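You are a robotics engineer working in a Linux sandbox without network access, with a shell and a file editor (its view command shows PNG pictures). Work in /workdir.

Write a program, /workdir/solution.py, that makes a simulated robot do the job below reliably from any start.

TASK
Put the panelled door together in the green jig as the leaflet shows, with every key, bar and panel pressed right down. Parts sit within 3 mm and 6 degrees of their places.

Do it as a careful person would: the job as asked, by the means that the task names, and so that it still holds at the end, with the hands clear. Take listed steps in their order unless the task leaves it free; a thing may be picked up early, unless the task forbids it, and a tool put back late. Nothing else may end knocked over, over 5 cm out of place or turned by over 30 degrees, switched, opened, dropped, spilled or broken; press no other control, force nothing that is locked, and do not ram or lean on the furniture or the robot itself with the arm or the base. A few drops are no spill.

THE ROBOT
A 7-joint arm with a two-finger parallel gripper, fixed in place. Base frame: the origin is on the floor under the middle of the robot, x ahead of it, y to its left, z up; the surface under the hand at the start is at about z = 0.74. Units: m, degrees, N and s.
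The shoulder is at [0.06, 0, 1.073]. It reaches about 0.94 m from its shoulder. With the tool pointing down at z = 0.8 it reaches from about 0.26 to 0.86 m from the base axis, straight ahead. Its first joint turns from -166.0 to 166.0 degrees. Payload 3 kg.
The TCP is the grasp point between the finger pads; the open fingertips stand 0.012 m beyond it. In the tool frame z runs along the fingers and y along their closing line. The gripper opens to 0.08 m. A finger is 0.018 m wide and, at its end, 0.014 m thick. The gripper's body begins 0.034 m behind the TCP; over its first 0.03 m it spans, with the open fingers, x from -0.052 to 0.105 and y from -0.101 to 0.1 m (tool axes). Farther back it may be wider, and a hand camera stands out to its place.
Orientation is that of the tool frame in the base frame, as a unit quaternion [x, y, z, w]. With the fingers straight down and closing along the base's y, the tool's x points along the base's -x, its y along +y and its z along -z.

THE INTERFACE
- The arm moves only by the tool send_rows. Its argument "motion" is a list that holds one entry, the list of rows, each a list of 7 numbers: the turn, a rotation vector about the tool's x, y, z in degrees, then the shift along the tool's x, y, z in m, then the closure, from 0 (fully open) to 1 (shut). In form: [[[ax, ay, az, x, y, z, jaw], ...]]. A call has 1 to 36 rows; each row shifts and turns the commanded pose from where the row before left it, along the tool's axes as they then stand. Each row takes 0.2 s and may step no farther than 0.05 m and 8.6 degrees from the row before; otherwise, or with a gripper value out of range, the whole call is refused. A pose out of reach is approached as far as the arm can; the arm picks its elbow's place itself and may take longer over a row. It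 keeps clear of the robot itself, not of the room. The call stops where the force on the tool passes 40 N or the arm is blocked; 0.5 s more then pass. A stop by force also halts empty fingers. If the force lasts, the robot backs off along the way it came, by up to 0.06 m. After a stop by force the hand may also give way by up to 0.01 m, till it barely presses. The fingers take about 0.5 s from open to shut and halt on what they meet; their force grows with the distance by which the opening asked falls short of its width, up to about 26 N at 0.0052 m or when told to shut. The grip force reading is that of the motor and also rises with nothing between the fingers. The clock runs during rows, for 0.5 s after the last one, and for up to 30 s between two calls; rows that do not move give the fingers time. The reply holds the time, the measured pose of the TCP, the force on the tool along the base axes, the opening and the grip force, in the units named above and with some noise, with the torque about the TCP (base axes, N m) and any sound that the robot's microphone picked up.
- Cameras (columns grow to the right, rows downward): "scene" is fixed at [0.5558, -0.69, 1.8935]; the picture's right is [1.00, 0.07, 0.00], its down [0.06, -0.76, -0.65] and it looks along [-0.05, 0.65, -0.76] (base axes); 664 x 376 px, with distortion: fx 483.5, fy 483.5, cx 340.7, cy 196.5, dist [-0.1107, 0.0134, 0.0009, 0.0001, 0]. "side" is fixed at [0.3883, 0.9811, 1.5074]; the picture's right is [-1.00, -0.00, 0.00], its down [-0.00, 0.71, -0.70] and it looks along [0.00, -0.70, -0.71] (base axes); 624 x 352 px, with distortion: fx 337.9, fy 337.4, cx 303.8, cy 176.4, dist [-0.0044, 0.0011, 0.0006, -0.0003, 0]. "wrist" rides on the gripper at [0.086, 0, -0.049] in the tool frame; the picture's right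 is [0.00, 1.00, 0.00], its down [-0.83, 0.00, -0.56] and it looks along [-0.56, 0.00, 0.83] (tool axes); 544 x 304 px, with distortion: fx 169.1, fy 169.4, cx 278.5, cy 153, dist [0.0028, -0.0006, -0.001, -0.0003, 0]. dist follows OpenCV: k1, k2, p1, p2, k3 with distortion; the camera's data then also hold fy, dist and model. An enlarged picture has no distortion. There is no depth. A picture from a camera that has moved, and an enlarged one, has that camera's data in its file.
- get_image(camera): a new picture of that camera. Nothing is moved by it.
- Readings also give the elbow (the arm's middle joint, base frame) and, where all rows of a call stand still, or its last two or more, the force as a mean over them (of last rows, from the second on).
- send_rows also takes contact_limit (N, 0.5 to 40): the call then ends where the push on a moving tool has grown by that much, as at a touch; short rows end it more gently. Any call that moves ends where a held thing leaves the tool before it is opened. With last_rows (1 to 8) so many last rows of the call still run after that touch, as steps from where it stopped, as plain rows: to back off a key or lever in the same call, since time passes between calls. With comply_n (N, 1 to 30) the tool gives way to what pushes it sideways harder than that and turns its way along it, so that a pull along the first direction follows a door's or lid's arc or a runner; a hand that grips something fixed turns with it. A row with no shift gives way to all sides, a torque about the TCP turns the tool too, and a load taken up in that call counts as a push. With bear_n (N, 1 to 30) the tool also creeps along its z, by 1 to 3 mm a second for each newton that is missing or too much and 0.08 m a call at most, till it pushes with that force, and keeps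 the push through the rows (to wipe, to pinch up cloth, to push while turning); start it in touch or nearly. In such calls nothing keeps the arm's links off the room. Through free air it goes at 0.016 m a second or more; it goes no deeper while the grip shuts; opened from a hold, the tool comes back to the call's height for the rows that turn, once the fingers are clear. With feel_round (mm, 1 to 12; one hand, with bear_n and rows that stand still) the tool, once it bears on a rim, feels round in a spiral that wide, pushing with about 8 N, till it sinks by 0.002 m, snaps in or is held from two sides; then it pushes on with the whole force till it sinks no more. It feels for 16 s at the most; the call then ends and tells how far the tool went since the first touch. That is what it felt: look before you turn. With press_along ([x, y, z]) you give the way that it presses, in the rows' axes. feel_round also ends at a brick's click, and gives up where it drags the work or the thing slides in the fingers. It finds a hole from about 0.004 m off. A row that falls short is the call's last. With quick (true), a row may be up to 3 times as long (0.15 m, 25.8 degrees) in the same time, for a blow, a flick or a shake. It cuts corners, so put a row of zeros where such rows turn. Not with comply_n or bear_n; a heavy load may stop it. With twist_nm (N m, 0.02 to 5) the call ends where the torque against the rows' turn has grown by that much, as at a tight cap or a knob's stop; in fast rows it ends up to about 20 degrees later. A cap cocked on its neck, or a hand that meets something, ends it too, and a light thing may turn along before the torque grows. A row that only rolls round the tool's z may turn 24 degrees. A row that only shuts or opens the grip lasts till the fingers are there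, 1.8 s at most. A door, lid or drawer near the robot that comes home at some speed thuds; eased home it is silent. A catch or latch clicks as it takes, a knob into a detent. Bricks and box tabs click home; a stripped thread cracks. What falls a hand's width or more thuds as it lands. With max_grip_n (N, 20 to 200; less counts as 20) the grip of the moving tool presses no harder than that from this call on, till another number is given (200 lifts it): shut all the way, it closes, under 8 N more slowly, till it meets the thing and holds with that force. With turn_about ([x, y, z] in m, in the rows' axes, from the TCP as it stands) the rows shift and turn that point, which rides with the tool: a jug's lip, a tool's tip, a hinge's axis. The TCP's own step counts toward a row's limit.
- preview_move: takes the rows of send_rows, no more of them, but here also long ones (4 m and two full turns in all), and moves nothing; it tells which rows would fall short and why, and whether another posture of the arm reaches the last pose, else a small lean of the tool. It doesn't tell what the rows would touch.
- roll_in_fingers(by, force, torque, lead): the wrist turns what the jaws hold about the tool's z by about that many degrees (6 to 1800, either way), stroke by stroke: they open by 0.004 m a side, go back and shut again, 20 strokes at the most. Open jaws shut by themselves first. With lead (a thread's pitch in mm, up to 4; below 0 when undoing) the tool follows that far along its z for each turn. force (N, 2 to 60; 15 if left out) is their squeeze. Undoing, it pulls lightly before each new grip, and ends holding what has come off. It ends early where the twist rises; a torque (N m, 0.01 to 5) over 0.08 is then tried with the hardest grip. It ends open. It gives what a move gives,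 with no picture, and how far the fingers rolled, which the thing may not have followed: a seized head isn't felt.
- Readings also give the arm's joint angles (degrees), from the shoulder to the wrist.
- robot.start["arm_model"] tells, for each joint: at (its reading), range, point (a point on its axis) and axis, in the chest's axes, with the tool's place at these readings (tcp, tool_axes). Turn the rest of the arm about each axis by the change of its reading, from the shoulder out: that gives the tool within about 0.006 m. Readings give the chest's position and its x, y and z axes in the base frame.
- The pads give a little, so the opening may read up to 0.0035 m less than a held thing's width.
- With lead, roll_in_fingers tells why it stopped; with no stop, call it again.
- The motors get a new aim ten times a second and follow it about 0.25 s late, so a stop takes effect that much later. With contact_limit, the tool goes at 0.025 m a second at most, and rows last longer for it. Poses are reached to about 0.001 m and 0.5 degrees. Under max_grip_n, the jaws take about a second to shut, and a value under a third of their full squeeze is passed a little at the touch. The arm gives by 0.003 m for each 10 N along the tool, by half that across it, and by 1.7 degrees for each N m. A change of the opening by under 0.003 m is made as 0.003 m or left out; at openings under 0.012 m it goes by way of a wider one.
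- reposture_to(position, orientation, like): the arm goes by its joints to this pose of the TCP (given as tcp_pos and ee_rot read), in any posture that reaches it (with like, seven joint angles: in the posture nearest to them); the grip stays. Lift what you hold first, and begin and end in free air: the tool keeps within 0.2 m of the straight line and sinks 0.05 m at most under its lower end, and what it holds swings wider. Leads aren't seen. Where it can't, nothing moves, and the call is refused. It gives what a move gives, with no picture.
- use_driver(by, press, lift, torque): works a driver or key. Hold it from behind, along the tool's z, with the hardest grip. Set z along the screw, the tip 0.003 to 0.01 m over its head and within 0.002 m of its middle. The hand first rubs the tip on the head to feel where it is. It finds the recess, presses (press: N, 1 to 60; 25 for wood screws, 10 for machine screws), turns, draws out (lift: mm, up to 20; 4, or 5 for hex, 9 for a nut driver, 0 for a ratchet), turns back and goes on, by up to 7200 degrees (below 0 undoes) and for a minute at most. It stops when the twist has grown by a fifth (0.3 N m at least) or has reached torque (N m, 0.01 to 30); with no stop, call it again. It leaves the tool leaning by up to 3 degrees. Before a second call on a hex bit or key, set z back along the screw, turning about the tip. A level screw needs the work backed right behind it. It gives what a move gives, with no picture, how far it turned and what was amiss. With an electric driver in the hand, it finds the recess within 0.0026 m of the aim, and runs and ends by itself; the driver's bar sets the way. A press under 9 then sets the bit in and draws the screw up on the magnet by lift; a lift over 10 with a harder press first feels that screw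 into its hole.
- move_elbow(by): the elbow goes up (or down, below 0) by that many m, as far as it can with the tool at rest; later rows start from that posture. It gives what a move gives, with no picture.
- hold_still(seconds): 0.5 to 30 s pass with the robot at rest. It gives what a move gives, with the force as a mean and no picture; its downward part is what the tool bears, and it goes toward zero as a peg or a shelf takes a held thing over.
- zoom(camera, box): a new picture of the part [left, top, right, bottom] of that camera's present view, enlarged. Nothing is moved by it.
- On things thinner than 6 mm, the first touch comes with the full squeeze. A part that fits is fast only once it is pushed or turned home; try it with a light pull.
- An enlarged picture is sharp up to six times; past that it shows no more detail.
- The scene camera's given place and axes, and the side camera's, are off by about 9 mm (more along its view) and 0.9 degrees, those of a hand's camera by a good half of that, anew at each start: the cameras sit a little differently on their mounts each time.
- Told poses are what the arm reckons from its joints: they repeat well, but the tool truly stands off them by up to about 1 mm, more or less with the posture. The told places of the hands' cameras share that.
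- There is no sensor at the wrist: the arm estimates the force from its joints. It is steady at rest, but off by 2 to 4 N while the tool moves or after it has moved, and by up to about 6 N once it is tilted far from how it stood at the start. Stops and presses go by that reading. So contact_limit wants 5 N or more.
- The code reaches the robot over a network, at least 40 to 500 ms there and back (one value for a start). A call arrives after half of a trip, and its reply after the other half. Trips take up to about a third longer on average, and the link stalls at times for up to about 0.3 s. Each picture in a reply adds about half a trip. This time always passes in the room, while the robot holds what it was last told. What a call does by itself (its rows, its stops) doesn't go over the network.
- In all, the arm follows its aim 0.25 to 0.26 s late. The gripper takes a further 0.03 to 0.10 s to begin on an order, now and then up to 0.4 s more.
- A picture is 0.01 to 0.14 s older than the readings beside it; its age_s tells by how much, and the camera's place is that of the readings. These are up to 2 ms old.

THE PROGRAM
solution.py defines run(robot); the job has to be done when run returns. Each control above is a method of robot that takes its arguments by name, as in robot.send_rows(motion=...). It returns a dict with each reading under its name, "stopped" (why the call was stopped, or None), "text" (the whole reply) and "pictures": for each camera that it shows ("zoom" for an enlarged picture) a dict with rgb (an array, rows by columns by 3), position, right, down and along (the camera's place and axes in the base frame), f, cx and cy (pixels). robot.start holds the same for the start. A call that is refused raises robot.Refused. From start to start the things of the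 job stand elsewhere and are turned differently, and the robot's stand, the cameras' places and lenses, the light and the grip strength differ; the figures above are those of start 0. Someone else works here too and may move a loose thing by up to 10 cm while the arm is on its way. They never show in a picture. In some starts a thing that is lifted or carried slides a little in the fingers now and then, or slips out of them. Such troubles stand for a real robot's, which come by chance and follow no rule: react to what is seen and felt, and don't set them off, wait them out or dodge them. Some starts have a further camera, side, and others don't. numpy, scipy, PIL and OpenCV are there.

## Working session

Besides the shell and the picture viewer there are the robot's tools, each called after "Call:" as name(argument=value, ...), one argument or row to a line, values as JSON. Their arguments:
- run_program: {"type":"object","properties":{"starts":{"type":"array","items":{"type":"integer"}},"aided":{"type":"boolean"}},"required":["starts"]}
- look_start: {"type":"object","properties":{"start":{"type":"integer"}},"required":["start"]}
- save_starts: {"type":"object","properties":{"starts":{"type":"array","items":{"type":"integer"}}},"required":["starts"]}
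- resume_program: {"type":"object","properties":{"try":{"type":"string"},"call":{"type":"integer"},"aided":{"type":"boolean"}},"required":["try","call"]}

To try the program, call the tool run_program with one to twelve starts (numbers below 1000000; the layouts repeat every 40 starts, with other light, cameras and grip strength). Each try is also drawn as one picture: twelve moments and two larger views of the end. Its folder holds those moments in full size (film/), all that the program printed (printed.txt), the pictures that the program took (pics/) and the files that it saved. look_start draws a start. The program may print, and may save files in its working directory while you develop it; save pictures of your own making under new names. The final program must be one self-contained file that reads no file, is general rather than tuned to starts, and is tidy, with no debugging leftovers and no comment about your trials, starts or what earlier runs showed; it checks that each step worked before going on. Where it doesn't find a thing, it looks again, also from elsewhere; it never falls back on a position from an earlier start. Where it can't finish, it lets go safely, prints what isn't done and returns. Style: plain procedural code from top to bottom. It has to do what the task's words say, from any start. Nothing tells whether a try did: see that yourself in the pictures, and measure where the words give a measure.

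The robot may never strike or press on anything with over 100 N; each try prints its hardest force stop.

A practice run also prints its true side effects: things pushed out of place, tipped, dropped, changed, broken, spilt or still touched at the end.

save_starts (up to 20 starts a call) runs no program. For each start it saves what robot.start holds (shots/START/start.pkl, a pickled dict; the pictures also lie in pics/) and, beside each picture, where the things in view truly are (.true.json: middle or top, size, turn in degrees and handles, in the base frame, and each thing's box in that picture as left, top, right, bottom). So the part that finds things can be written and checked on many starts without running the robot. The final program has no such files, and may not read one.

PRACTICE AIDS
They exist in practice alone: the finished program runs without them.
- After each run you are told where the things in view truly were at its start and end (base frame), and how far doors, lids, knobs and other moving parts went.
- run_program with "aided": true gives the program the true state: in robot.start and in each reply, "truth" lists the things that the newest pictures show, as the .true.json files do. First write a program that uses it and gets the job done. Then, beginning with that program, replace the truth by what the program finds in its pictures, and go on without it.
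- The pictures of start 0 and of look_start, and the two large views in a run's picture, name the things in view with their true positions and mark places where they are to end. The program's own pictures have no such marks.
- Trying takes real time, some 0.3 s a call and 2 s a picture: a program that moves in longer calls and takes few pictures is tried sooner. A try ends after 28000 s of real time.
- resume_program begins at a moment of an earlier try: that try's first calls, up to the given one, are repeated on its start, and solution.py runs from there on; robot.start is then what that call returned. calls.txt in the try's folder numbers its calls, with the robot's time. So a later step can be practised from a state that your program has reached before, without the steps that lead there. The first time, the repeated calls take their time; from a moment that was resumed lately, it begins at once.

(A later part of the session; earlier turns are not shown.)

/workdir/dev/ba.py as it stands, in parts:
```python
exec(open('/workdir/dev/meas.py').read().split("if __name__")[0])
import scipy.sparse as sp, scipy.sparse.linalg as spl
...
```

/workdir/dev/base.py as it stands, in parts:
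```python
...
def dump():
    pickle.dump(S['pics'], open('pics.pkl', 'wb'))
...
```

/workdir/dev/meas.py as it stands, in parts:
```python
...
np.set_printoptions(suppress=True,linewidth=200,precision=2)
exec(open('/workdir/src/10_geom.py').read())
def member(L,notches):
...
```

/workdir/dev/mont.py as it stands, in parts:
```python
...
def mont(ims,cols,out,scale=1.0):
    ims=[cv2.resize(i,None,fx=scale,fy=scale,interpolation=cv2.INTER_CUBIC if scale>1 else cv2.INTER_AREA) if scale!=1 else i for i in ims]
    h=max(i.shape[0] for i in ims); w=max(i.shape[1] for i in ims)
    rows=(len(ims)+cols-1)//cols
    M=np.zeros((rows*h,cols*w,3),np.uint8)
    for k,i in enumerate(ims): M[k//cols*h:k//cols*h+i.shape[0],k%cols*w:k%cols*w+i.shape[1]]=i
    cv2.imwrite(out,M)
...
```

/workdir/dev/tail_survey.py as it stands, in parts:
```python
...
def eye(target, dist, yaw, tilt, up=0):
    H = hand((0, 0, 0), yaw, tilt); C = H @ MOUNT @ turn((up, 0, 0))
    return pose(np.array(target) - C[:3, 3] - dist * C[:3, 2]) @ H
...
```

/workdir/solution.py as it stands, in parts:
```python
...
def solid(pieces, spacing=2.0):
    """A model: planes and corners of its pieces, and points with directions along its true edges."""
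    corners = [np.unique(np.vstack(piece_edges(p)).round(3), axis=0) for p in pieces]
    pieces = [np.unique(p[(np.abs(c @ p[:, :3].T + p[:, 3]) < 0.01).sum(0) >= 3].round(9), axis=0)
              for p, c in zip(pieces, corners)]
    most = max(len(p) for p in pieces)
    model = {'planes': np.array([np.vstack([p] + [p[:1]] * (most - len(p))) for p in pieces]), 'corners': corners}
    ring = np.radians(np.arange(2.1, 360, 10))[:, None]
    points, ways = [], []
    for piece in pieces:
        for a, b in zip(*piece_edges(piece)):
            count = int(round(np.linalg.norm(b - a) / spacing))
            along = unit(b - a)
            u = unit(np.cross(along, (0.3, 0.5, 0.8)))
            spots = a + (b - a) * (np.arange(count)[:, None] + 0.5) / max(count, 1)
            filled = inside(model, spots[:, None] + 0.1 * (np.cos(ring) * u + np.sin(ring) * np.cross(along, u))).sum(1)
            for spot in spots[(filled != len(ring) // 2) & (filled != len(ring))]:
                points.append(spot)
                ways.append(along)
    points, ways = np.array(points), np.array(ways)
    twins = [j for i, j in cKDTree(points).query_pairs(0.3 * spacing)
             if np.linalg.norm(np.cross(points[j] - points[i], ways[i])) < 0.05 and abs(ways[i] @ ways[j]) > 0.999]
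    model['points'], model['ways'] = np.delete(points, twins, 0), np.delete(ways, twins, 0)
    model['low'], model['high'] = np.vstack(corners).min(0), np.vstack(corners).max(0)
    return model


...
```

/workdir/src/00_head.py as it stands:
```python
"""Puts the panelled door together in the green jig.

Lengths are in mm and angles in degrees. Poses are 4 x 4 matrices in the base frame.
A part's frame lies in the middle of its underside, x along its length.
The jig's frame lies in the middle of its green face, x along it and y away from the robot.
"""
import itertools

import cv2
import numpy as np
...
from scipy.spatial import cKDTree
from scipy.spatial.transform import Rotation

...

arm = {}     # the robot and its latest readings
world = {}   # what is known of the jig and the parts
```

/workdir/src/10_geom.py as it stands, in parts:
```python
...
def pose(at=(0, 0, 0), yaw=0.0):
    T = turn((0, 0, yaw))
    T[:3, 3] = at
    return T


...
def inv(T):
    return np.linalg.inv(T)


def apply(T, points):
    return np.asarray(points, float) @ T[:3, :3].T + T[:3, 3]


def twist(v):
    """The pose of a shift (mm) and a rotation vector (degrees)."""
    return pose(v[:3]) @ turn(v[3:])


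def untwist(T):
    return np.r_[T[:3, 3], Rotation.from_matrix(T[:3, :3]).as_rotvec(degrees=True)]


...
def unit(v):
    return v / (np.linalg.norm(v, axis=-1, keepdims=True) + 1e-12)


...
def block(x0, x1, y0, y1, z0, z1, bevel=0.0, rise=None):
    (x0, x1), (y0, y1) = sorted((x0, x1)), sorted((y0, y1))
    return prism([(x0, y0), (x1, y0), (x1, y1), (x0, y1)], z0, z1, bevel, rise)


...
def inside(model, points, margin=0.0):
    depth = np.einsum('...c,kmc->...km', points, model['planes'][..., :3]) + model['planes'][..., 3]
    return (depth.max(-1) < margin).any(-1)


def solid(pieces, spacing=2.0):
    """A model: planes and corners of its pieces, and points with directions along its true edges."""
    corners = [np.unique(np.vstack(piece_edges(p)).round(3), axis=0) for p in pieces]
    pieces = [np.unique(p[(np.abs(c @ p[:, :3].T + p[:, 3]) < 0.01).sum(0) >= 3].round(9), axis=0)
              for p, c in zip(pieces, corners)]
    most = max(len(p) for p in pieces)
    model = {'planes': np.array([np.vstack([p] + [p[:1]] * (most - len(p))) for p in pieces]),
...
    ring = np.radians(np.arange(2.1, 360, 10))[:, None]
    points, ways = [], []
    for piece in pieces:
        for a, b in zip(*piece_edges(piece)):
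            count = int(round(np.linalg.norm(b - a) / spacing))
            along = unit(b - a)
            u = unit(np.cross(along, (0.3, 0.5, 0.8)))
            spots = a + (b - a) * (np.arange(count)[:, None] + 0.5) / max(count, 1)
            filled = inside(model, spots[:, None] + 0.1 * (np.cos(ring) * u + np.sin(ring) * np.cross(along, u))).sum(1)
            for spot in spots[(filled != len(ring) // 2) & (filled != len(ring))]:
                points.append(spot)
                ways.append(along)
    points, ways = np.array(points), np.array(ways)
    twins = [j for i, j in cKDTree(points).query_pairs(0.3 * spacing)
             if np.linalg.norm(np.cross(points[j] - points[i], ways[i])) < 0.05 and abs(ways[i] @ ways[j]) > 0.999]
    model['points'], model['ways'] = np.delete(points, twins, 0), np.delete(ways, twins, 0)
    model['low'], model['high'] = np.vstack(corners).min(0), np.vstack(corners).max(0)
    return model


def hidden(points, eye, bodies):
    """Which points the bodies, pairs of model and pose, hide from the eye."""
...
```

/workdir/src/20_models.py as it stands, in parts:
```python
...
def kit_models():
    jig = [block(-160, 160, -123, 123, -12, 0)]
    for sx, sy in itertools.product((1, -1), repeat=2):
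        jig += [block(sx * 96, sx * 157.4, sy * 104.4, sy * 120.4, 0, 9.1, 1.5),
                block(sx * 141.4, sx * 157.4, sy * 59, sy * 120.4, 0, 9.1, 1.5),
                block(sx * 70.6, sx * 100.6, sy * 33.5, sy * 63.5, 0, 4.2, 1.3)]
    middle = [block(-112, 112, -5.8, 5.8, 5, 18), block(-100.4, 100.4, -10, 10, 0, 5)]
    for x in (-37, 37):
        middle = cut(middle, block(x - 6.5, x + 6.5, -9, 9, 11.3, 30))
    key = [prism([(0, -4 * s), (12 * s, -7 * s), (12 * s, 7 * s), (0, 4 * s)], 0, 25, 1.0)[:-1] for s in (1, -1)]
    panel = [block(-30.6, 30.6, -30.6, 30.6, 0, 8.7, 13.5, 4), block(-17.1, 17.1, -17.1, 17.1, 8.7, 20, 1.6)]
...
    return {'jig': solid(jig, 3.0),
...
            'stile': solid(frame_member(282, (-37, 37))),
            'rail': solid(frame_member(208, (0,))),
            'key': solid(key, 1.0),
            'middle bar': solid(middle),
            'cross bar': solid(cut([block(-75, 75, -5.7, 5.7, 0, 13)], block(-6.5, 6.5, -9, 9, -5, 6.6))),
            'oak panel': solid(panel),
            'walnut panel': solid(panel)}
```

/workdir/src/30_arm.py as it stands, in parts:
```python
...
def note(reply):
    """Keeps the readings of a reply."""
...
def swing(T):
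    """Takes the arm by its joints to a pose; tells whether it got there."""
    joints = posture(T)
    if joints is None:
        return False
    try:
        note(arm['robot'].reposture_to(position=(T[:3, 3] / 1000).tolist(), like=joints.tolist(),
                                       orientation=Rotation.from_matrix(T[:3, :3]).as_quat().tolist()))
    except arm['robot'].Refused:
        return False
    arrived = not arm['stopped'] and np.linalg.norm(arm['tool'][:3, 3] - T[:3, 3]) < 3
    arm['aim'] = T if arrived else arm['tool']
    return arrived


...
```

```bash
cd /workdir; cat > src/40_vision.py <<'E'


# ---------------------------------------------------------------- pictures

def told_pose(shot):
    T = pose(np.array(shot['position']) * 1000)
    T[:3, :3] = Rotation.from_matrix(np.array([shot['right'], shot['down'], shot['along']]).T).as_matrix()
    return T


def take(camera, points=None, most=4.0):
    """A new view, enlarged round the points (wrist camera only) by no more than most."""
    whole = arm['robot'].start['pictures'][camera]
    size = np.array(whole['rgb'].shape[1::-1])
    middle, span = size / 2, size
    if points is not None:
        lens = {'eye': arm['tool'] @ arm['mount'], 'f': whole['f'], 'centre': (whole['cx'], whole['cy'])}
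        pixels = np.clip(project(lens, points), 0, size)
        span = size * np.clip(((np.ptp(pixels, axis=0) + 12) / size).max(), 1 / most, 1)
        middle = np.clip((pixels.min(0) + pixels.max(0)) / 2, span / 2, size - span / 2)
    box = np.r_[middle - span / 2, middle + span / 2].round().astype(int).tolist()
    shot = arm['robot'].zoom(camera=camera, box=box)['pictures']['zoom']
    view = {'image': shot['rgb'].astype(np.float32), 'f': shot['f'], 'centre': np.array([shot['cx'], shot['cy']]) - 0.5,
            'told': told_pose(shot), 'eye': told_pose(shot), 'fingers': []}
    if camera == 'wrist':
        view.update(reading=arm['tool'], opening=arm['opening'])
        mount_view(view)
    return view


def mount_view(view):
    """Works out where the tool, the camera and the fingers truly were."""
    view['tool'] = pose(-arm['offset']) @ view['told'] @ inv(arm['told mount'])
    view['eye'] = view['tool'] @ arm['mount']
    view['fingers'] = [(world['models']['finger'], view['tool'] @ pose(yaw=a) @ pose((0, view['opening'] / 2, 0)))
                       for a in (0, 180)]


def project(view, points):
    q = apply(inv(view['eye']), points)
    return q[..., :2] / np.maximum(q[..., 2:], 1) * view['f'] + view['centre']


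def in_picture(view, pixels, margin=0):
    return ((pixels > margin) & (pixels < np.array(view['image'].shape[1::-1]) - 1 - margin)).all(-1)


def sample(image, pixels, how=cv2.INTER_LINEAR):
    """The image's values at a two-dimensional array of pixels."""
    pixels = np.clip(pixels, -9, 9999).astype(np.float32)
    return cv2.remap(image, pixels[..., 0], pixels[..., 1], how, borderMode=cv2.BORDER_REPLICATE)


def grid(frame, half, step, z=0.0):
    """Points of a square grid in a frame's plane, rows along its y."""
    x, y = np.meshgrid(*2 * [np.arange(-half, half + step / 2, step)])
    return apply(frame, np.stack([x, y, 0 * x + z], -1))


# ---------------------------------------------------------------- fitting models to edges

def edges_of(view, model, T, others):
    """The edge points of a body that a view shows: their numbers, pixels and normals in the picture."""
    points = apply(T, model['points'])
    pixels = project(view, points)
    shown = np.flatnonzero(in_picture(view, pixels, 3))
    shown = shown[~hidden(points[shown], view['eye'][:3, 3], [(model, T)] + others + view['fingers'])]
    along = project(view, points[shown] + model['ways'][shown] @ T[:3, :3].T) - pixels[shown]
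    return shown, pixels[shown], along[:, ::-1] * (-1, 1)


def outline(view, model, T, others, apart):
    """Numbers and weights of the edge points that lie clear of the next edge by some pixels."""
    shown, pixels, normals = edges_of(view, model, T, others)
    if len(shown) < 3:
        return shown, np.zeros(len(shown))
    length = np.linalg.norm(normals, axis=1) * model['spacing']
    weights = np.minimum(length / 3, 1)
    if apart:
        near = [(m, S) for m, S in others + view['fingers'] if gap_between(model, T, m, S) < 30]
        crowd = np.vstack([pixels] + [edges_of(view, m, S, [(model, T)])[1] for m, S in near])
        offsets = crowd[cKDTree(crowd).query(pixels, min(16, len(crowd)))[1]] - pixels[:, None]
        across = np.abs((offsets * unit(normals)[:, None]).sum(-1))
        along = np.abs((offsets * unit(normals)[:, None, ::-1] * (1, -1)).sum(-1))
        weights *= np.where(((across > 0.4) & (across < apart) & (along < 1 + 0.6 * length[:, None])).any(1), 0.1, 1)
    return shown, weights


def gap_between(model, T, other, S):
    local = apply(inv(S) @ T, model['points'][::5])
    return np.linalg.norm(np.maximum(0, np.maximum(other['low'] - local, local - other['high'])), axis=1).min()


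def edge_offsets(view, points, ways, reach):
    """For each point: how far across its edge the picture has one, how clear that is, and the pixels per mm."""
    pixels = project(view, points)
    along = unit(project(view, points + 0.1 * ways) - pixels)
    normals = along[:, ::-1] * (-1, 1)
    steps = np.arange(-reach - 2, reach + 3)
    line = pixels[:, None] + steps[:, None] * normals[:, None]
    profile = sum(sample(view['image'], line + side * along[:, None], cv2.INTER_CUBIC) for side in (-1.5, 0, 1.5)) / 3
    slope = np.linalg.norm(profile[:, 2:] - profile[:, :-2], axis=-1) / 2
    clear = np.clip((slope[:, 1:-1] - 2) / (4 + 0.05 * profile[:, 2:-2].mean(-1)), 0, 2)
    clear *= (slope[:, 1:-1] >= slope[:, 2:]) & (slope[:, 1:-1] > slope[:, :-2]) & in_picture(view, line[:, 2:-2], 1)
    rows, best = np.arange(len(points)), (clear * np.exp(-2 * (steps[2:-2] / reach) ** 2)).argmax(1)
    a, b, c = (slope[rows, best + k] for k in range(3))
    offset = steps[best + 2] + np.clip(0.5 * (a - c) / np.minimum(a - 2 * b + c, -1e-6), -1, 1)
    q = apply(inv(view['eye']), points)
    gain = np.c_[normals, -(normals * q[:, :2]).sum(1) / q[:, 2]] * view['f'] / q[:, 2:]
    return offset, np.minimum(clear[rows, best], 1), gain @ view['eye'][:3, :3].T


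def edge_equations(view, model, T, seen, reach):
    """Edge points, their pixels per mm, offsets and weights, and the share of the outline that agrees."""
    shown, weights = seen
    points = apply(T, model['points'][shown])
    offset, clear, gain = edge_offsets(view, points, model['ways'][shown] @ T[:3, :3].T, max(reach, 3))
    agreed = weights @ (clear * np.exp(-0.5 * (offset / 0.8) ** 2))
    return points, gain, offset, 0.3 * weights * clear / (1 + (offset / (0.3 * reach)) ** 2) ** 2, agreed


def jacobian_in(frame, points, gain):
    """How the offsets change with a twist given in a frame."""
    local = gain @ frame[:3, :3]
    return np.c_[local, np.radians(np.cross(apply(inv(frame), points), local))]


def fit(views, name, T, sigma, others=(), frame=None, prior=None, reaches=(6, 4, 3, 2)):
    """Refines a body's pose, held near the prior by sigma (a twist in the frame). Also gives its agreement."""
    model, prior = world['models'][name], T if prior is None else prior
    frame = prior @ pose((model['low'] + model['high']) / 2) if frame is None else frame
    stiffness, agreement = np.array(sigma, float) ** -2, 0.0
    for reach in reaches:
        seen = [(v, outline(v, model, T, list(others), 2.5 * (reach <= 3))) for v in views]
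        seen = [(v, s) for v, s in seen if s[1].sum() > 1]
        for _ in range(3 * bool(seen)):
            H, b = np.diag(stiffness), -stiffness * untwist(inv(frame) @ T @ inv(prior) @ frame)
            agreement = 0.0
            for view, s in seen:
                points, gain, offset, weight, agreed = edge_equations(view, model, T, s, reach)
                J = jacobian_in(frame, points, gain)
                H, b = H + J.T @ (J * weight[:, None]), b + J.T @ (weight * offset)
                agreement += agreed / sum(s[1].sum() for _, s in seen)
            T = frame @ twist(np.linalg.solve(H, b)) @ inv(frame) @ T
    return T, agreement


def edge_maps(view, blur):
    """How clearly an edge of each of twelve directions runs through each pixel."""
    if ('maps', blur) not in view:
        image = cv2.GaussianBlur(view['image'], (0, 0), 0.8)
        gx, gy = (cv2.Sobel(image, -1, k, 1 - k, scale=1 / 8) for k in (1, 0))
        xx, xy, yy = (cv2.GaussianBlur((a * b).sum(-1), (0, 0), 1) for a, b in ((gx, gx), (gx, gy), (gy, gy)))
        level = xx + yy + (4 + 0.06 * image.mean(-1)) ** 2
        maps = [((xx - yy) * np.cos(a) + 2 * xy * np.sin(a)) / level for a in np.radians(np.arange(0, 360, 30))]
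        maps = [cv2.GaussianBlur((np.maximum(m, 0) ** 2).astype(np.float32), (0, 0), blur) for m in maps]
        view['maps', blur] = np.pad(maps, ((0, 0), (1, 1), (1, 1)))
    return view['maps', blur]


def search(views, name, T, spread, others=(), frame=None, step=2.5):
    """The pose within a spread (a twist in the frame) at which a body's edges match best."""
    model = world['models'][name]
    frame = T @ pose((model['low'] + model['high']) / 2) if frame is None else frame
    seen = [(v, *outline(v, model, T, list(others), 0)) for v in views]
    seen = [(v, shown[::1 + len(shown) // 250], w[::1 + len(shown) // 250]) for v, shown, w in seen if len(shown) > 5]
    if not seen:
        return T
    view, points = seen[0][0], apply(T, model['points'][seen[0][1]])
    ranges = []
    for axis, reach in zip(np.eye(6), spread):
        moved = project(view, apply(frame @ twist(axis) @ inv(frame), points)) - project(view, points)
        ranges.append(np.linspace(-reach, reach, 1 + 2 * int(np.ceil(reach * np.linalg.norm(moved, axis=1).mean() / step))))
    twists = np.stack(np.meshgrid(*ranges), -1).reshape(-1, 6)
    if len(twists) > 30000:
        T = search(views, name, T, spread, others, frame, 1.5 * step)
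        return search(views, name, T, np.minimum(spread, [3 * np.ptp(r[:2]) for r in ranges]), others, frame, step)
    poses = np.tile(np.eye(4), (len(twists), 1, 1))
    poses[:, :3, :3], poses[:, :3, 3] = Rotation.from_rotvec(twists[:, 3:], degrees=True).as_matrix(), twists[:, :3]
    poses = frame @ poses @ inv(frame) @ T
    score = np.zeros(len(poses))
    for view, shown, weights in seen:
        maps = edge_maps(view, round(0.4 * step, 1))
        ends = np.c_[np.vstack([model['points'][shown], (model['points'] + model['ways'])[shown]]), np.ones(2 * len(shown))]
        for first in range(0, len(poses), 3000):
            q = (inv(view['eye']) @ poses[first:first + 3000])[:, :3].astype(np.float32) @ ends.T.astype(np.float32)
            (u, u2), (v, v2) = (np.split(q[:, k] / np.maximum(q[:, 2], 1) * view['f'], 2, 1) for k in (0, 1))
            way = np.round(np.arctan2(u2 - u, v - v2) * 12 / np.pi).astype(int) % 12
            column = np.clip(u + view['centre'][0] + 1.5, 0, maps.shape[2] - 1).astype(int)
            row = np.clip(v + view['centre'][1] + 1.5, 0, maps.shape[1] - 1).astype(int)
            score[first:first + 3000] += maps[way, row, column] @ weights
    return poses[score.argmax()]
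E
cat > src/50_jig.py <<'E'


# ---------------------------------------------------------------- the jig and the hand camera

def footprint(length, width, yaw, step):
    """A rectangle as a filter for a plan view."""
    local = grid(pose(yaw=-yaw), step * np.ceil(np.hypot(length, width) / 2 / step), step)
    return (np.clip((length / 2 - np.abs(local[..., 0])) / step + 0.5, 0, 1)
            * np.clip((width / 2 - np.abs(local[..., 1])) / step + 0.5, 0, 1)).astype(np.float32)


def mean_over(plan, shape):
    return cv2.filter2D(plan, -1, shape / shape.sum(), borderType=cv2.BORDER_CONSTANT)


def green_plate(view, middle, half):
    """The likeliest pose of the jig in a view, from its colour, and the share of it that is green."""
    ground = grid(pose((*middle, JIG_HEIGHT)), half, 5)
    pixels = project(view, ground)
    r, g, b = np.log(sample(cv2.blur(view['image'], (3, 3)), pixels) + 8).transpose(2, 0, 1)
    green = np.clip((g - np.maximum(r - 0.05, b + 0.08)) / 0.1, 0, 1) * in_picture(view, pixels)
    best = (-1, None)
    for yaw in range(0, 180, 2):
        share = mean_over(green, footprint(320, 246, yaw, 5))
        if share.max() > best[0]:
            best = (share.max(), pose(ground.reshape(-1, 3)[share.argmax()], yaw))
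    share, J = best
    return J @ pose(yaw=180 * (J[:2, 1] @ J[:2, 3] < 0)), share


def calibrate(views, J):
    """Finds the hand camera's true mount and the jig's pose from several views of the jig."""
    turns = np.vstack([np.c_[np.eye(3), v['reading'][:3, :3]] for v in views] + [0.3 * np.eye(3, 6)])
    shifts = np.hstack([(v['told'] - v['reading'])[:3, 3] for v in views] + [np.zeros(3)])
    arm['offset'], place = np.split(np.linalg.lstsq(turns, shifts, rcond=None)[0], 2)
    arm['told mount'] = pose(place)
    arm['told mount'][:3, :3] = Rotation.from_matrix([(inv(v['reading']) @ v['told'])[:3, :3] for v in views]).mean().as_matrix()
    arm['mount'] = arm['told mount']
    model, found = world['models']['jig'], []
    for view in views:
        mount_view(view)
        T = search([view], 'jig', J, (24, 24, 0, 0, 0, 5), step=4)
        T, agreement = fit([view], 'jig', T, (9, 9, 9, 1, 1, 3), reaches=(8, 6, 4, 3, 2))
        if agreement > 0.4:
            seen = outline(view, model, T, [], 2.5)
            points, gain, _, weight, _ = edge_equations(view, model, T, seen, 2)
            A = jacobian_in(T, points, gain)
            spread = np.linalg.inv(A.T @ (A * weight[:, None])) + np.diag([0.2] * 3 + [0.03] * 3) ** 2
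            found.append((view['tool'], inv(view['eye']) @ T, np.linalg.cholesky(np.linalg.inv(spread)).T))
            J = T
    if len(found) < 4:
        return None

    def misfit(x):
        errors = [root @ untwist(inv(tool @ arm['told mount'] @ twist(x[:6]) @ seen) @ J @ twist(x[6:]))
                  for tool, seen, root in found]
        return np.hstack(errors + [x[:3] / 5, x[3:6]])

    best = least_squares(misfit, np.zeros(12), loss='soft_l1', f_scale=2)
    arm['mount'] = arm['told mount'] @ twist(best.x[:6])
    for view in views:
        mount_view(view)
    return J @ twist(best.x[6:]) if np.median(np.abs(best.fun)) < 2.5 else None
E
python - <<'E'
import re
p='/workdir/src/10_geom.py'; s=open(p).read()
s=s.replace("""    model = {'planes': np.array([np.vstack([p] + [p[:1]] * (most - len(p))) for p in pieces]), 'corners': corners}
""","""    model = {'planes': np.array([np.vstack([p] + [p[:1]] * (most - len(p))) for p in pieces]),
             'corners': corners, 'spacing': spacing}
""")
open(p,'w').write(s)
p='/workdir/src/00_head.py'; s=open(p).read()
s=s.replace("from scipy.spatial import cKDTree","from scipy.optimize import least_squares\nfrom scipy.spatial import cKDTree")
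s=s.replace("arm = {} ","TABLE_HEIGHT, MAT_HEIGHT, JIG_HEIGHT = 740, 748, 753   # first guesses; the pictures refine them\n\narm = {} ")
open(p,'w').write(s)
p='/workdir/src/20_models.py'; s=open(p).read()
s=s.replace("""    return {'jig': solid(jig, 3.0),""","""    finger = [block(-9.5, 9.5, -0.5, 14, -10, 12), block(-11, 11, 1, 28, -45, -10)]
    return {'jig': solid(jig, 3.0),
            'finger': solid(finger),""")
open(p,'w').write(s)
E
cat > dev/lib.py <<'E'
import glob,pickle,sys,time,json
for f in sorted(glob.glob('/workdir/src/*.py')): exec(compile(open(f).read(),f,'exec'))
sys.path.insert(0,'/workdir/dev'); from mont import mont
np.set_printoptions(suppress=True,linewidth=200,precision=2)
world['models']=kit_models()
def draw(v,bodies,sc=1.5,flip=True,text=None):
    im=cv2.resize(np.ascontiguousarray(v['image'].clip(0,255).astype(np.uint8)[...,::-1]),None,fx=sc,fy=sc,interpolation=cv2.INTER_CUBIC)
    B=[(world['models'][n] if isinstance(n,str) else n,T) for n,T in bodies]
    for k,(m,T) in enumerate(B):
        uv=edges_of(v,m,T,B[:k]+B[k+1:])[1]
        for u in ((uv+.5)*sc-.5): cv2.circle(im,(int(round(u[0]*16)),int(round(u[1]*16))),8,(255,0,255),-1,cv2.LINE_AA,4)
    im=np.ascontiguousarray(im[::-1,::-1]) if flip else im
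    if text: cv2.putText(im,text,(4,14),0,0.45,(0,255,255),1)
    return im
def survey_views(s):
    st=pickle.load(open(f'/workdir/shots/{s}/start.pkl','rb')); note(st)
    arm['told mount']=arm['mount']=inv(arm['tool'])@told_pose(st['pictures']['wrist']); arm['offset']=np.zeros(3)
    J,L=pickle.load(open(f'/workdir/runs/009_start{s}/log.pkl','rb')); V=[]
    for v in L:
        w=dict(image=v['rgb'].astype(np.float32),f=v['f'],centre=v['c'],told=v['told'],eye=v['told'],fingers=[],tag=v['tag'],reading=v['tool'],opening=v['opening'])
        if v['tag']!='scene': mount_view(w)
        V.append(w)
    return V
S12=[0,1,6,11,12,15,17,18,21,26,31,35]
E
cat > dev/t_cal.py <<'E'
exec(open('/workdir/dev/lib.py').read())
out={}; ims=[]
for s in S12:
    V=survey_views(s); t=time.time()
    J0,sh0=green_plate(V[0],(400,0),800); J1,sh1=green_plate(V[1],J0[:2,3],300); t1=time.time()
    J=calibrate([v for v in V if v['tag']=='jig'],J1)
    if J is None: print(s,'fail'); continue
    print(s,'%.2f %.2f'%(sh0,sh1),untwist(inv(J)@J0)[[0,1,5]].round(),untwist(inv(J)@J1)[[0,1,5]].round(),'J',J[:3,3],J[:2,2]*57.3,'X',untwist(inv(arm['told mount'])@arm['mount']),'%.1f %.1f'%(t1-t,time.time()-t1))
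    r=[fit([v],'jig',J,(1,1,.3,.02,.02,.3),reaches=(3,2)) for v in V if v['tag']=='jig']
    print('     ',np.array([a for _,a in r]),np.array([untwist(inv(J)@T) for T,_ in r]).std(0))
    for v in V[1:]: mount_view(v)
    out[s]=(J,{k:arm[k] for k in('mount','told mount','offset')})
    ims.append(draw(V[2],[('jig',J)],1))
pickle.dump(out,open('dev/cal.pkl','wb')); mont(ims,3,'/tmp/a.png')
E
export OMP_NUM_THREADS=1; python dev/t_cal.py
```

```text
0 0.79 0.78 [-13. -27.   1.] [-2. -2.  1.] J [533.19 265.23 754.03] [0.12 0.05] X [ 0.69 -2.03 -4.47 -0.39 -0.71  0.27] 0.5 0.9
      [0.76 0.77 0.81 0.86 0.83] [0.14 0.08 0.05 0.   0.   0.02]
1 0.80 0.74 [-6.  0.  0.] [-6.  5.  0.] J [ 464.74 -190.54  754.05] [0.06 0.06] X [ -2.69  -4.13 -10.33  -0.16  -0.51   0.01] 0.4 0.8
      [0.82 0.84 0.92 0.93 0.88] [0.06 0.08 0.1  0.   0.   0.03]
6 fail
11 0.80 0.84 [-13. -13.  -0.] [4. 5. 8.] J [498.69 229.48 752.13] [-0.44 -0.04] X [ 3.15 -1.88 13.68  0.6  -0.41  0.81] 0.4 0.9
      [0.86 0.61 0.86 0.85 0.91] [0.19 0.36 0.09 0.   0.   0.08]
12 0.79 0.83 [-30.  -3.   1.] [-2.  4.  5.] J [463.73 266.13 754.85] [-0.07 -0.17] X [-1.54  0.37  4.21  0.15  0.13 -0.34] 0.5 0.9
      [0.84 0.85 0.87 0.93 0.88] [0.13 0.1  0.05 0.   0.   0.02]
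15 0.81 0.79 [ 12. -18.   1.] [ 4. -3. -1.] J [569.25 300.56 754.27] [ 0.07 -0.05] X [ 1.09  2.28  4.65  0.03 -0.37  0.28] 0.5 0.9
      [0.86 0.87 0.88 0.9  0.86] [0.04 0.08 0.06 0.   0.   0.02]
17 0.81 0.76 [16. -5.  2.] [ 1. 10. -0.] J [ 515.42 -189.22  751.75] [-0.01 -0.25] X [  5.04  -7.38 -16.27   0.17  -0.54   1.  ] 0.5 0.9
      [0.82 0.83 0.84 0.93 0.89] [0.42 0.44 0.07 0.   0.   0.02]
18 0.80 0.71 [ -6. -20.   0.] [ 8.  1. -2.] J [463.47 265.33 754.36] [0.07 0.06] X [ 2.49 -1.64  2.19 -0.4   0.36 -0.22] 0.5 0.9
      [0.85 0.9  0.89 0.91 0.91] [0.17 0.13 0.08 0.   0.   0.03]
21 0.84 0.84 [ 9. -0. -1.] [ 2.  7. -3.] J [428.98 301.54 754.99] [-0.26 -0.17] X [ 1.66 -6.43  7.19 -0.01 -0.25  0.12] 0.5 0.8
      [0.91 0.91 0.91 0.93 0.92] [0.2  0.12 0.18 0.   0.   0.02]
26 0.81 0.83 [17. 21. 11.] [-4.  7.  7.] J [498.39 442.26 754.02] [-0.03 -0.01] X [-0.34 -6.14  5.21  0.09  0.04 -0.09] 0.5 0.8
      [0.86 0.87 0.9  0.94 0.86] [0.11 0.08 0.06 0.   0.   0.02]
31 0.83 0.83 [ 7. -3.  0.] [-0. 11.  8.] J [357.21 442.52 752.09] [-0.42  0.11] X [ 3.95 -7.94 10.79  0.43 -0.52  0.86] 0.5 0.8
      [0.81 0.37 0.55 0.89 0.86] [0.56 0.56 0.11 0.   0.   0.03]
35 0.78 0.79 [  5. -11.  -1.] [-6. -0.  1.] J [534.3  335.85 754.34] [-0.04 -0.08] X [-3.04  3.41 -4.39  0.05 -0.15 -0.28] 0.5 0.8
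      [0.76 0.77 0.84 0.86 0.83] [0.14 0.07 0.05 0.   0.   0.03]
```

```bash
cd /workdir; python - <<'E'
p='/workdir/src/50_jig.py'; s=open(p).read()
a=s.index('def footprint'); b=s.index('def calibrate')
s=s[:a]+'''def best_matches(plan, ground, pattern, yaws):
    """For each point of a plan view, how well a pattern matches at the best of the yaws, and that yaw."""
    scores = []
    for yaw in yaws:
        spin = cv2.getRotationMatrix2D((len(pattern) // 2,) * 2, -float(yaw), 1)
        scores.append(cv2.filter2D(plan, -1, cv2.warpAffine(pattern, spin, pattern.shape), borderType=cv2.BORDER_CONSTANT))
    return np.max(scores, 0), np.array(yaws)[np.argmax(scores, 0)]


def green_plate(view, middle, half):
    """The likeliest pose of the jig in a view, from its colour, and how well it matches."""
    ground = grid(pose((*middle, JIG_HEIGHT)), half, 5)
    pixels = project(view, ground)
    r, g, b = np.log(sample(cv2.blur(view['image'], (3, 3)), pixels) + 8).transpose(2, 0, 1)
    green = np.clip((g - np.maximum(r - 0.05, b + 0.08)) / 0.1, 0, 1) * in_picture(view, pixels)
    local, model = grid(np.eye(4), 230, 5), world['models']['jig']
    bare = inside(model, local - (0, 0, 1)) & ~inside(model, local + (0, 0, 1))
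    pattern = (2 * bare - 1.0 * inside(model, local - (0, 0, 1), 20)) / bare.sum()
    score, yaws = best_matches(green, ground, pattern.astype(np.float32), range(0, 180, 2))
    J = pose(ground.reshape(-1, 3)[score.argmax()], yaws.flat[score.argmax()])
    return J @ pose(yaw=180 * (J[:2, 1] @ J[:2, 3] < 0)), score.max()


'''+s[b:]
s=s.replace("def best_matches(plan, ground, pattern, yaws)","def best_matches(plan, pattern, yaws)").replace("best_matches(green, ground,","best_matches(green,")
open(p,'w').write(s)
E
export OMP_NUM_THREADS=1; python dev/t_cal.py
```

```text
0 0.84 0.89 [-16. -24.   1.] [-6.  1.  1.] J [533.19 265.23 754.03] [0.12 0.05] X [ 0.68 -2.03 -4.47 -0.39 -0.71  0.27] 0.6 0.9
      [0.76 0.77 0.81 0.86 0.83] [0.14 0.08 0.05 0.   0.   0.02]
1 0.85 0.86 [ 4. 10.  0.] [-6.  5.  0.] J [ 464.74 -190.54  754.05] [0.06 0.06] X [ -2.69  -4.13 -10.33  -0.16  -0.51   0.01] 0.6 0.9
      [0.82 0.84 0.92 0.93 0.88] [0.06 0.08 0.1  0.   0.   0.03]
6 0.80 0.84 [ 15. -12.   1.] [-10.  -2.  -1.] J [498.21 229.09 755.22] [-0.62 -0.29] X [-2.67 -2.43 10.93 -0.55 -0.31  0.19] 0.6 0.9
      [0.78 0.51 0.8  0.85 0.85] [0.33 0.45 0.06 0.   0.   0.13]
11 0.82 0.86 [-28.  -6.  -0.] [ 4.  5. -0.] J [498.51 228.93 756.03] [-0.79  0.05] X [ 2.4  -0.39  9.44  0.47 -0.18  0.97] 0.6 0.8
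      [0.73 0.44 0.74 0.73 0.83] [0.54 0.56 0.22 0.   0.   0.11]
12 0.87 0.89 [-27.   0.   1.] [-2.  4. -1.] J [463.73 266.14 754.85] [-0.07 -0.17] X [-1.54  0.37  4.2   0.15  0.13 -0.34] 0.5 0.9
      [0.84 0.85 0.87 0.93 0.88] [0.13 0.1  0.05 0.   0.   0.02]
15 0.85 0.87 [  1. -14.   1.] [-3. -3.  1.] J [569.25 300.56 754.27] [ 0.07 -0.05] X [ 1.1   2.28  4.65  0.03 -0.37  0.29] 0.6 0.8
      [0.86 0.87 0.88 0.9  0.86] [0.04 0.08 0.06 0.   0.   0.02]
17 0.87 0.90 [ 6. -5.  2.] [ 1. 10.  2.] J [ 515.43 -189.21  751.7 ] [-0.01 -0.25] X [  5.06  -7.41 -16.23   0.17  -0.55   1.01] 0.5 0.9
      [0.82 0.83 0.84 0.93 0.89] [0.42 0.45 0.07 0.   0.   0.02]
18 0.83 0.79 [  8. -13.   0.] [ 5. -3.  0.] J [463.47 265.34 754.36] [0.07 0.06] X [ 2.5  -1.64  2.19 -0.4   0.36 -0.22] 0.6 0.8
      [0.85 0.9  0.89 0.91 0.91] [0.17 0.13 0.08 0.   0.   0.03]
21 0.86 0.89 [-2.  3. -1.] [2. 7. 1.] J [429.01 301.54 754.86] [-0.25 -0.17] X [ 1.73 -6.5   7.3  -0.   -0.26  0.1 ] 0.5 0.9
      [0.91 0.91 0.91 0.93 0.92] [0.21 0.09 0.18 0.   0.   0.02]
26 0.76 0.87 [20. 24.  1.] [-1.  3. -1.] J [498.39 442.26 754.02] [-0.03 -0.01] X [-0.35 -6.14  5.21  0.09  0.04 -0.09] 0.6 0.8
      [0.86 0.87 0.9  0.94 0.86] [0.11 0.08 0.06 0.   0.   0.02]
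31 0.87 0.86 [ 0.  4. -1.] [ 0. 11. -1.] J [356.89 442.19 752.48] [-0.25  0.22] X [ 2.38 -7.21 10.6   0.48  0.04 -0.46] 0.5 0.8
      [0.8  0.8  0.68 0.9  0.89] [0.53 0.48 0.12 0.   0.   0.06]
35 0.85 0.89 [ 1. -7. -1.] [-6. -0. -1.] J [534.3  335.85 754.35] [-0.04 -0.08] X [-3.04  3.41 -4.39  0.05 -0.15 -0.28] 0.6 0.8
      [0.76 0.77 0.84 0.86 0.83] [0.14 0.07 0.05 0.   0.   0.03]
```

```bash
cd /workdir; python - <<'E'
p='/workdir/src/50_jig.py'; s=open(p).read()
a=s.index('def calibrate')
s=s[:a]+'''def sighting(view, T):
    """The jig as one view has it: the tool's pose, the jig's pose in the camera, and the weight of that."""
    model = world['models']['jig']
    points, gain, _, weight, _ = edge_equations(view, model, T, outline(view, model, T, [], 2.5), 2)
    A = jacobian_in(T, points, gain)
    spread = np.linalg.inv(A.T @ (A * weight[:, None])) + np.diag([0.2] * 3 + [0.03] * 3) ** 2
    return view['tool'], inv(view['eye']) @ T, np.linalg.cholesky(np.linalg.inv(spread)).T


def mount_misfit(x, J, sightings):
    J, mount = J @ twist(x[6:]), arm['told mount'] @ twist(x[:6])
    errors = [weight @ untwist(inv(tool @ mount @ seen) @ J) for tool, seen, weight in sightings]
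    return np.hstack(errors + [x[:3] / 8, x[3:6], J[:2, 2] / 0.001])


def calibrate(views, J):
    """Finds the hand camera's true mount and the jig's pose from several views of the jig; None if they disagree."""
    turns = np.vstack([np.c_[np.eye(3), v['reading'][:3, :3]] for v in views] + [0.3 * np.eye(3, 6)])
    shifts = np.hstack([(v['told'] - v['reading'])[:3, 3] for v in views] + [np.zeros(3)])
    arm['offset'], place = np.split(np.linalg.lstsq(turns, shifts, rcond=None)[0], 2)
    arm['told mount'] = arm['mount'] = pose(place)
    arm['mount'][:3, :3] = Rotation.from_matrix([(inv(v['reading']) @ v['told'])[:3, :3] for v in views]).mean().as_matrix()
    for doubt in (24, 8, 3, 0):
        sightings = []
        for view in views:
            mount_view(view)
            T = search([view], 'jig', J, doubt * np.array([1, 1, 0.7, 0, 0, 0.12]), step=1.5 + doubt / 10)
            T, agreement = fit([view], 'jig', T, (3, 3, 3, 0.3, 0.3, 1), reaches=(6, 4, 3, 2) if doubt > 3 else (3, 2))
            if agreement > 0.5:
                sightings.append(sighting(view, T))
        if len(sightings) < 3:
            return None
        best = least_squares(mount_misfit, np.zeros(12), args=(J, sightings), loss='soft_l1', f_scale=2)
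        J, arm['mount'] = J @ twist(best.x[6:]), arm['told mount'] @ twist(best.x[:6])
    for view in views:
        mount_view(view)
    print(np.sqrt(np.mean(best.fun**2)), len(sightings))
    return J if len(sightings) > 3 and np.mean(best.fun ** 2) < 4 else None
'''
open(p,'w').write(s)
E
export OMP_NUM_THREADS=1; python dev/t_cal.py
```

```text
0.3190820628144456 5
0 0.84 0.89 [-16. -24.   1.] [-6.  1.  1.] J [533.07 265.2  754.1 ] [0.01 0.  ] X [ 1.04 -2.14 -4.59 -0.42 -0.77  0.27] 0.6 2.6
      [0.77 0.76 0.82 0.85 0.83] [0.13 0.08 0.04 0.   0.   0.01]
0.4070792622673199 5
1 0.85 0.86 [ 4. 10.  1.] [-6.  5.  1.] J [ 464.69 -190.56  754.14] [0.01 0.02] X [ -2.42  -4.21 -10.44  -0.18  -0.57   0.1 ] 0.5 2.6
      [0.82 0.84 0.91 0.93 0.88] [0.05 0.08 0.1  0.   0.   0.03]
0.32998136714133053 5
6 0.80 0.84 [ 15. -13.   1.] [-10.  -2.  -1.] J [498.51 229.9  754.58] [ 0.01 -0.01] X [-1.35 -3.14 11.45 -0.58 -0.47 -0.51] 0.5 2.6
      [0.9  0.91 0.92 0.93 0.85] [0.03 0.04 0.05 0.   0.   0.01]
0.45295146698117444 5
11 0.82 0.86 [-28.  -6.  -1.] [ 4.  5. -1.] J [498.89 229.42 754.17] [-0.02  0.02] X [ 2.78 -2.13 11.68  0.39 -0.15 -0.18] 0.5 2.6
      [0.9  0.9  0.91 0.92 0.92] [0.12 0.13 0.05 0.   0.   0.04]
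0.3731119258937002 5
12 0.87 0.89 [-27.  -0.   1.] [-2.  4. -1.] J [463.78 266.26 754.79] [-0.01 -0.04] X [-1.56  0.68  4.33  0.21  0.15 -0.42] 0.5 2.6
      [0.84 0.85 0.87 0.94 0.87] [0.12 0.11 0.05 0.   0.   0.02]
0.30099199457989756 5
15 0.85 0.87 [  1. -14.   1.] [-3. -3.  1.] J [569.19 300.6  754.26] [ 0.02 -0.01] X [ 1.31  2.32  4.66  0.04 -0.4   0.24] 0.5 2.6
      [0.86 0.87 0.88 0.9  0.86] [0.05 0.08 0.06 0.   0.   0.02]
0.494398382295583 5
17 0.87 0.90 [ 5. -5.  0.] [ 0. 10.  0.] J [ 514.98 -189.67  754.33] [ 0.   -0.03] X [  2.59  -5.8  -18.61   0.24   0.17  -0.19] 0.5 2.7
      [0.86 0.83 0.85 0.94 0.89] [0.06 0.05 0.09 0.   0.   0.01]
0.4470928489353267 5
18 0.83 0.79 [  8. -13.   0.] [ 5. -3.  0.] J [463.43 265.29 754.37] [0.02 0.01] X [ 2.38 -1.8   2.15 -0.43  0.39 -0.26] 0.5 2.5
      [0.85 0.89 0.89 0.91 0.91] [0.18 0.12 0.09 0.   0.   0.03]
0.6386604129709323 5
21 0.86 0.89 [-2.  3. -1.] [2. 6. 1.] J [429.07 301.77 754.29] [-0.07 -0.04] X [ 2.42 -6.39  7.83  0.06 -0.49  0.52] 0.6 2.6
      [0.9  0.89 0.9  0.93 0.9 ] [0.11 0.08 0.18 0.   0.   0.01]
0.3325516064375245 5
26 0.76 0.87 [20. 24.  1.] [-1.  3. -1.] J [498.41 442.27 753.94] [-0.01  0.  ] X [-0.33 -6.1   5.31  0.11  0.04 -0.09] 0.6 2.5
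      [0.86 0.87 0.9  0.94 0.86] [0.1  0.09 0.06 0.   0.   0.02]
0.341519721530084 5
31 0.87 0.86 [ 0.  4. -1.] [ 0. 11. -1.] J [356.59 442.2  754.28] [ 0.02 -0.01] X [ 2.67 -5.38  9.71  0.75 -0.14 -0.56] 0.5 2.6
      [0.91 0.91 0.88 0.92 0.92] [0.05 0.06 0.03 0.   0.   0.02]
0.33011038865269376 5
35 0.85 0.89 [ 1. -7. -1.] [-6. -0. -1.] J [534.33 335.9  754.34] [-0.01 -0.01] X [-3.    3.64 -4.34  0.09 -0.14 -0.34] 0.5 2.6
      [0.76 0.77 0.84 0.86 0.82] [0.14 0.07 0.05 0.   0.   0.03]
```

```bash
cd /workdir; sed -i '/print(np.sqrt(np.mean(best.fun/d' src/50_jig.py; export OMP_NUM_THREADS=1; cat > /tmp/l.py <<'E'
exec(open('/workdir/dev/lib.py').read())
cal=pickle.load(open('dev/cal.pkl','rb')); ims=[]
for s in S12:
    V=survey_views(s); J,a=cal[s]; arm.update(a)
    for v in V[1:]: mount_view(v)
    g=grid(J@pose((0,40,-13)),540,2)[150:410]
    im=sample(V[1]['image'],project(V[1],g)).astype(np.uint8)[::-1,:,::-1].copy()
    for y in (150,175,200): 
        r=int(259-((y-40+540)/2-150)); im[r,::4]=(0,0,255)
    cv2.putText(im,str(s),(4,14),0,0.5,(0,255,255),1); ims.append(im)
mont(ims,3,'/tmp/a.png')
E
python /tmp/l.py; cat shots/0/pics/000_scene.true.json | head -c 900
```

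```text
{"time_s": 0.0, "things": [{"name": "long mitred stile", "centre": [0.199, 0.567, 0.757], "size": [0.282, 0.04, 0.018], "yaw": 45.0, "tilt": 0, "foot_top_z": [0.748, 0.766], "box": [223, 115, 290, 156]}, {"name": "short mitred rail", "centre": [0.324, 0.5, 0.757], "size": [0.208, 0.04, 0.018], "yaw": 45.0, "tilt": 0, "foot_top_z": [0.748, 0.766], "box": [266, 133, 315, 166]}, {"name": "short cross bar", "centre": [0.704, 0.065, 0.754], "size": [0.15, 0.012, 0.013], "yaw": 45.0, "tilt": 0, "foot_top_z": [0.748, 0.761], "box": [384, 241, 424, 276]}, {"name": "long mitred stile", "centre": [0.247, 0.519, 0.757], "size": [0.282, 0.04, 0.018], "yaw": 45.0, "tilt": 0, "foot_top_z": [0.748, 0.766], "box": [235, 124, 302, 167]}, {"name": "short mitred rail", "centre": [0.372, 0.451, 0.757], "size": [0.208, 0.04, 0.018], "yaw": 45.0, "tilt": 0, "foot_top_z": [0.748, 0.766], "box": [279, 143, 328,
```

View /tmp/a.png

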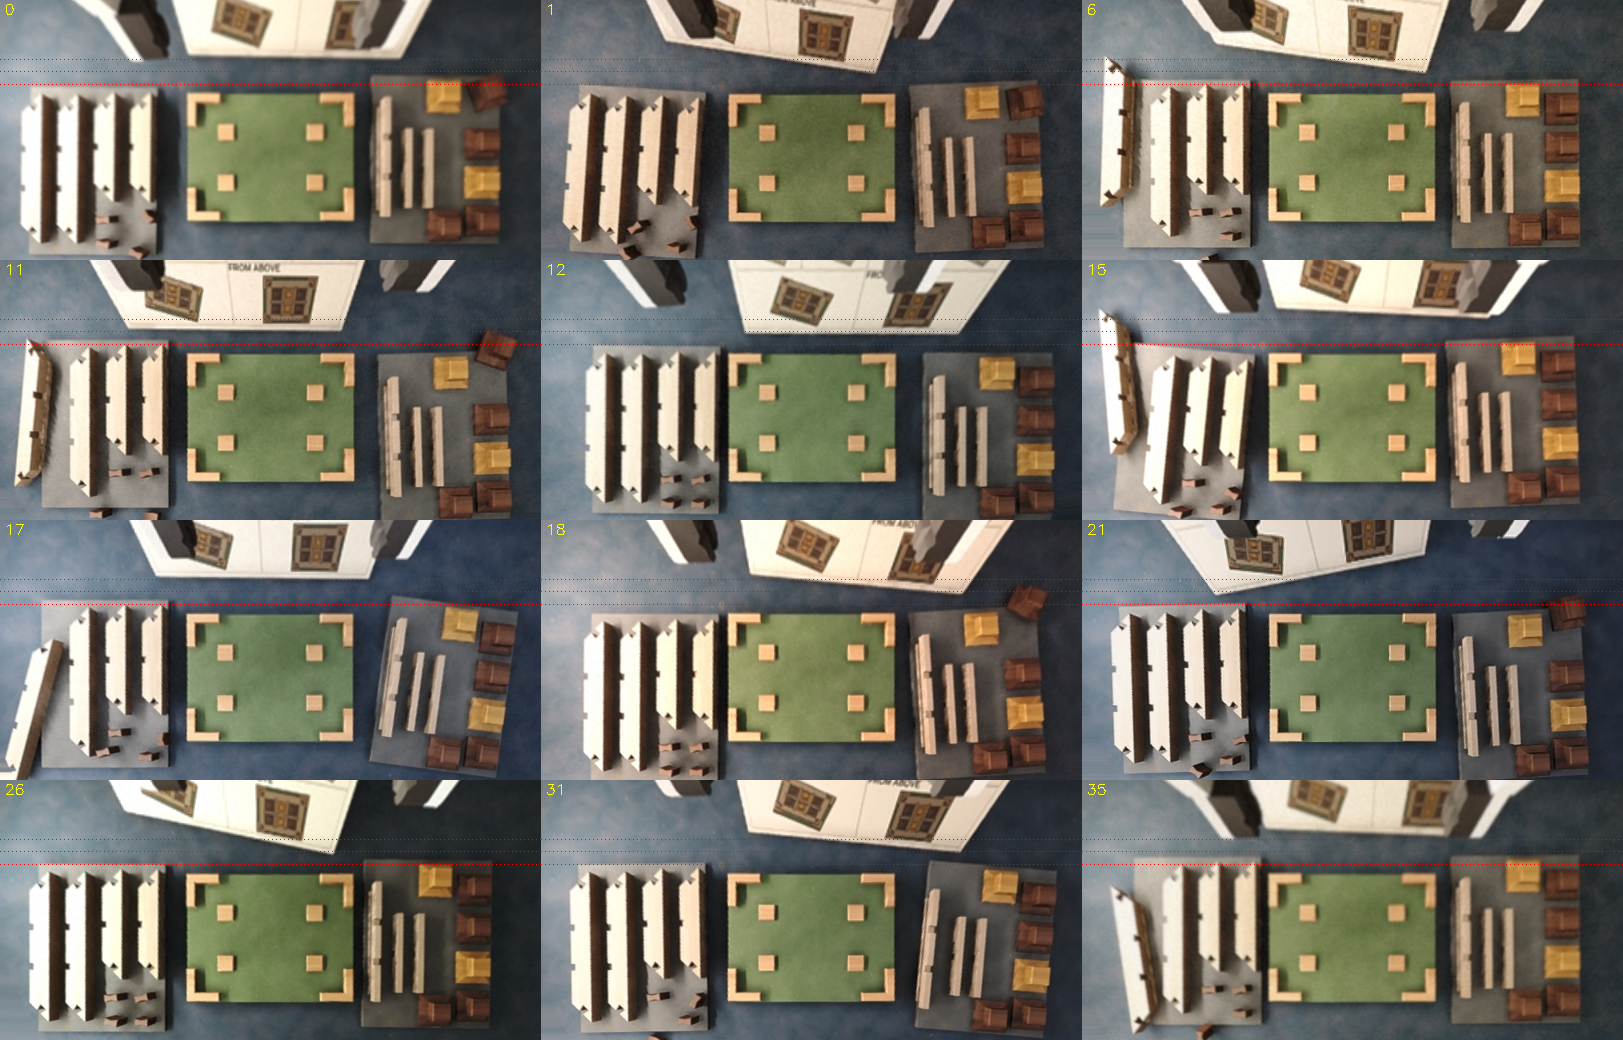

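```bash
cd /workdir; export OMP_NUM_THREADS=1; cat > /tmp/l.py <<'E'
exec(open('/workdir/dev/lib.py').read())
cal=pickle.load(open('dev/cal.pkl','rb')); ims=[]
s=12
V=survey_views(s); J,a=cal[s]; arm.update(a)
for v in V[1:]: mount_view(v)
for k in (1,7,8,0):
    v=V[k]; im=draw(v,[],1.5,False)
    for lam,c in ((20,(0,0,255)),(30,(0,255,0)),(40,(255,0,0))):
        for x in (-134,302):
            P=[apply(J,(x,174+t*np.sin(np.radians(lam)),-13+t*np.cos(np.radians(lam)))) for t in np.arange(0,300,10)]
            for u in project(v,np.array(P)): cv2.circle(im,(int(u[0]*1.5),int(u[1]*1.5)),1,c,-1)
    ims.append(im)
mont(ims,2,'/tmp/a.png',0.8)
E
python /tmp/l.py
```

```text
(no output)
```

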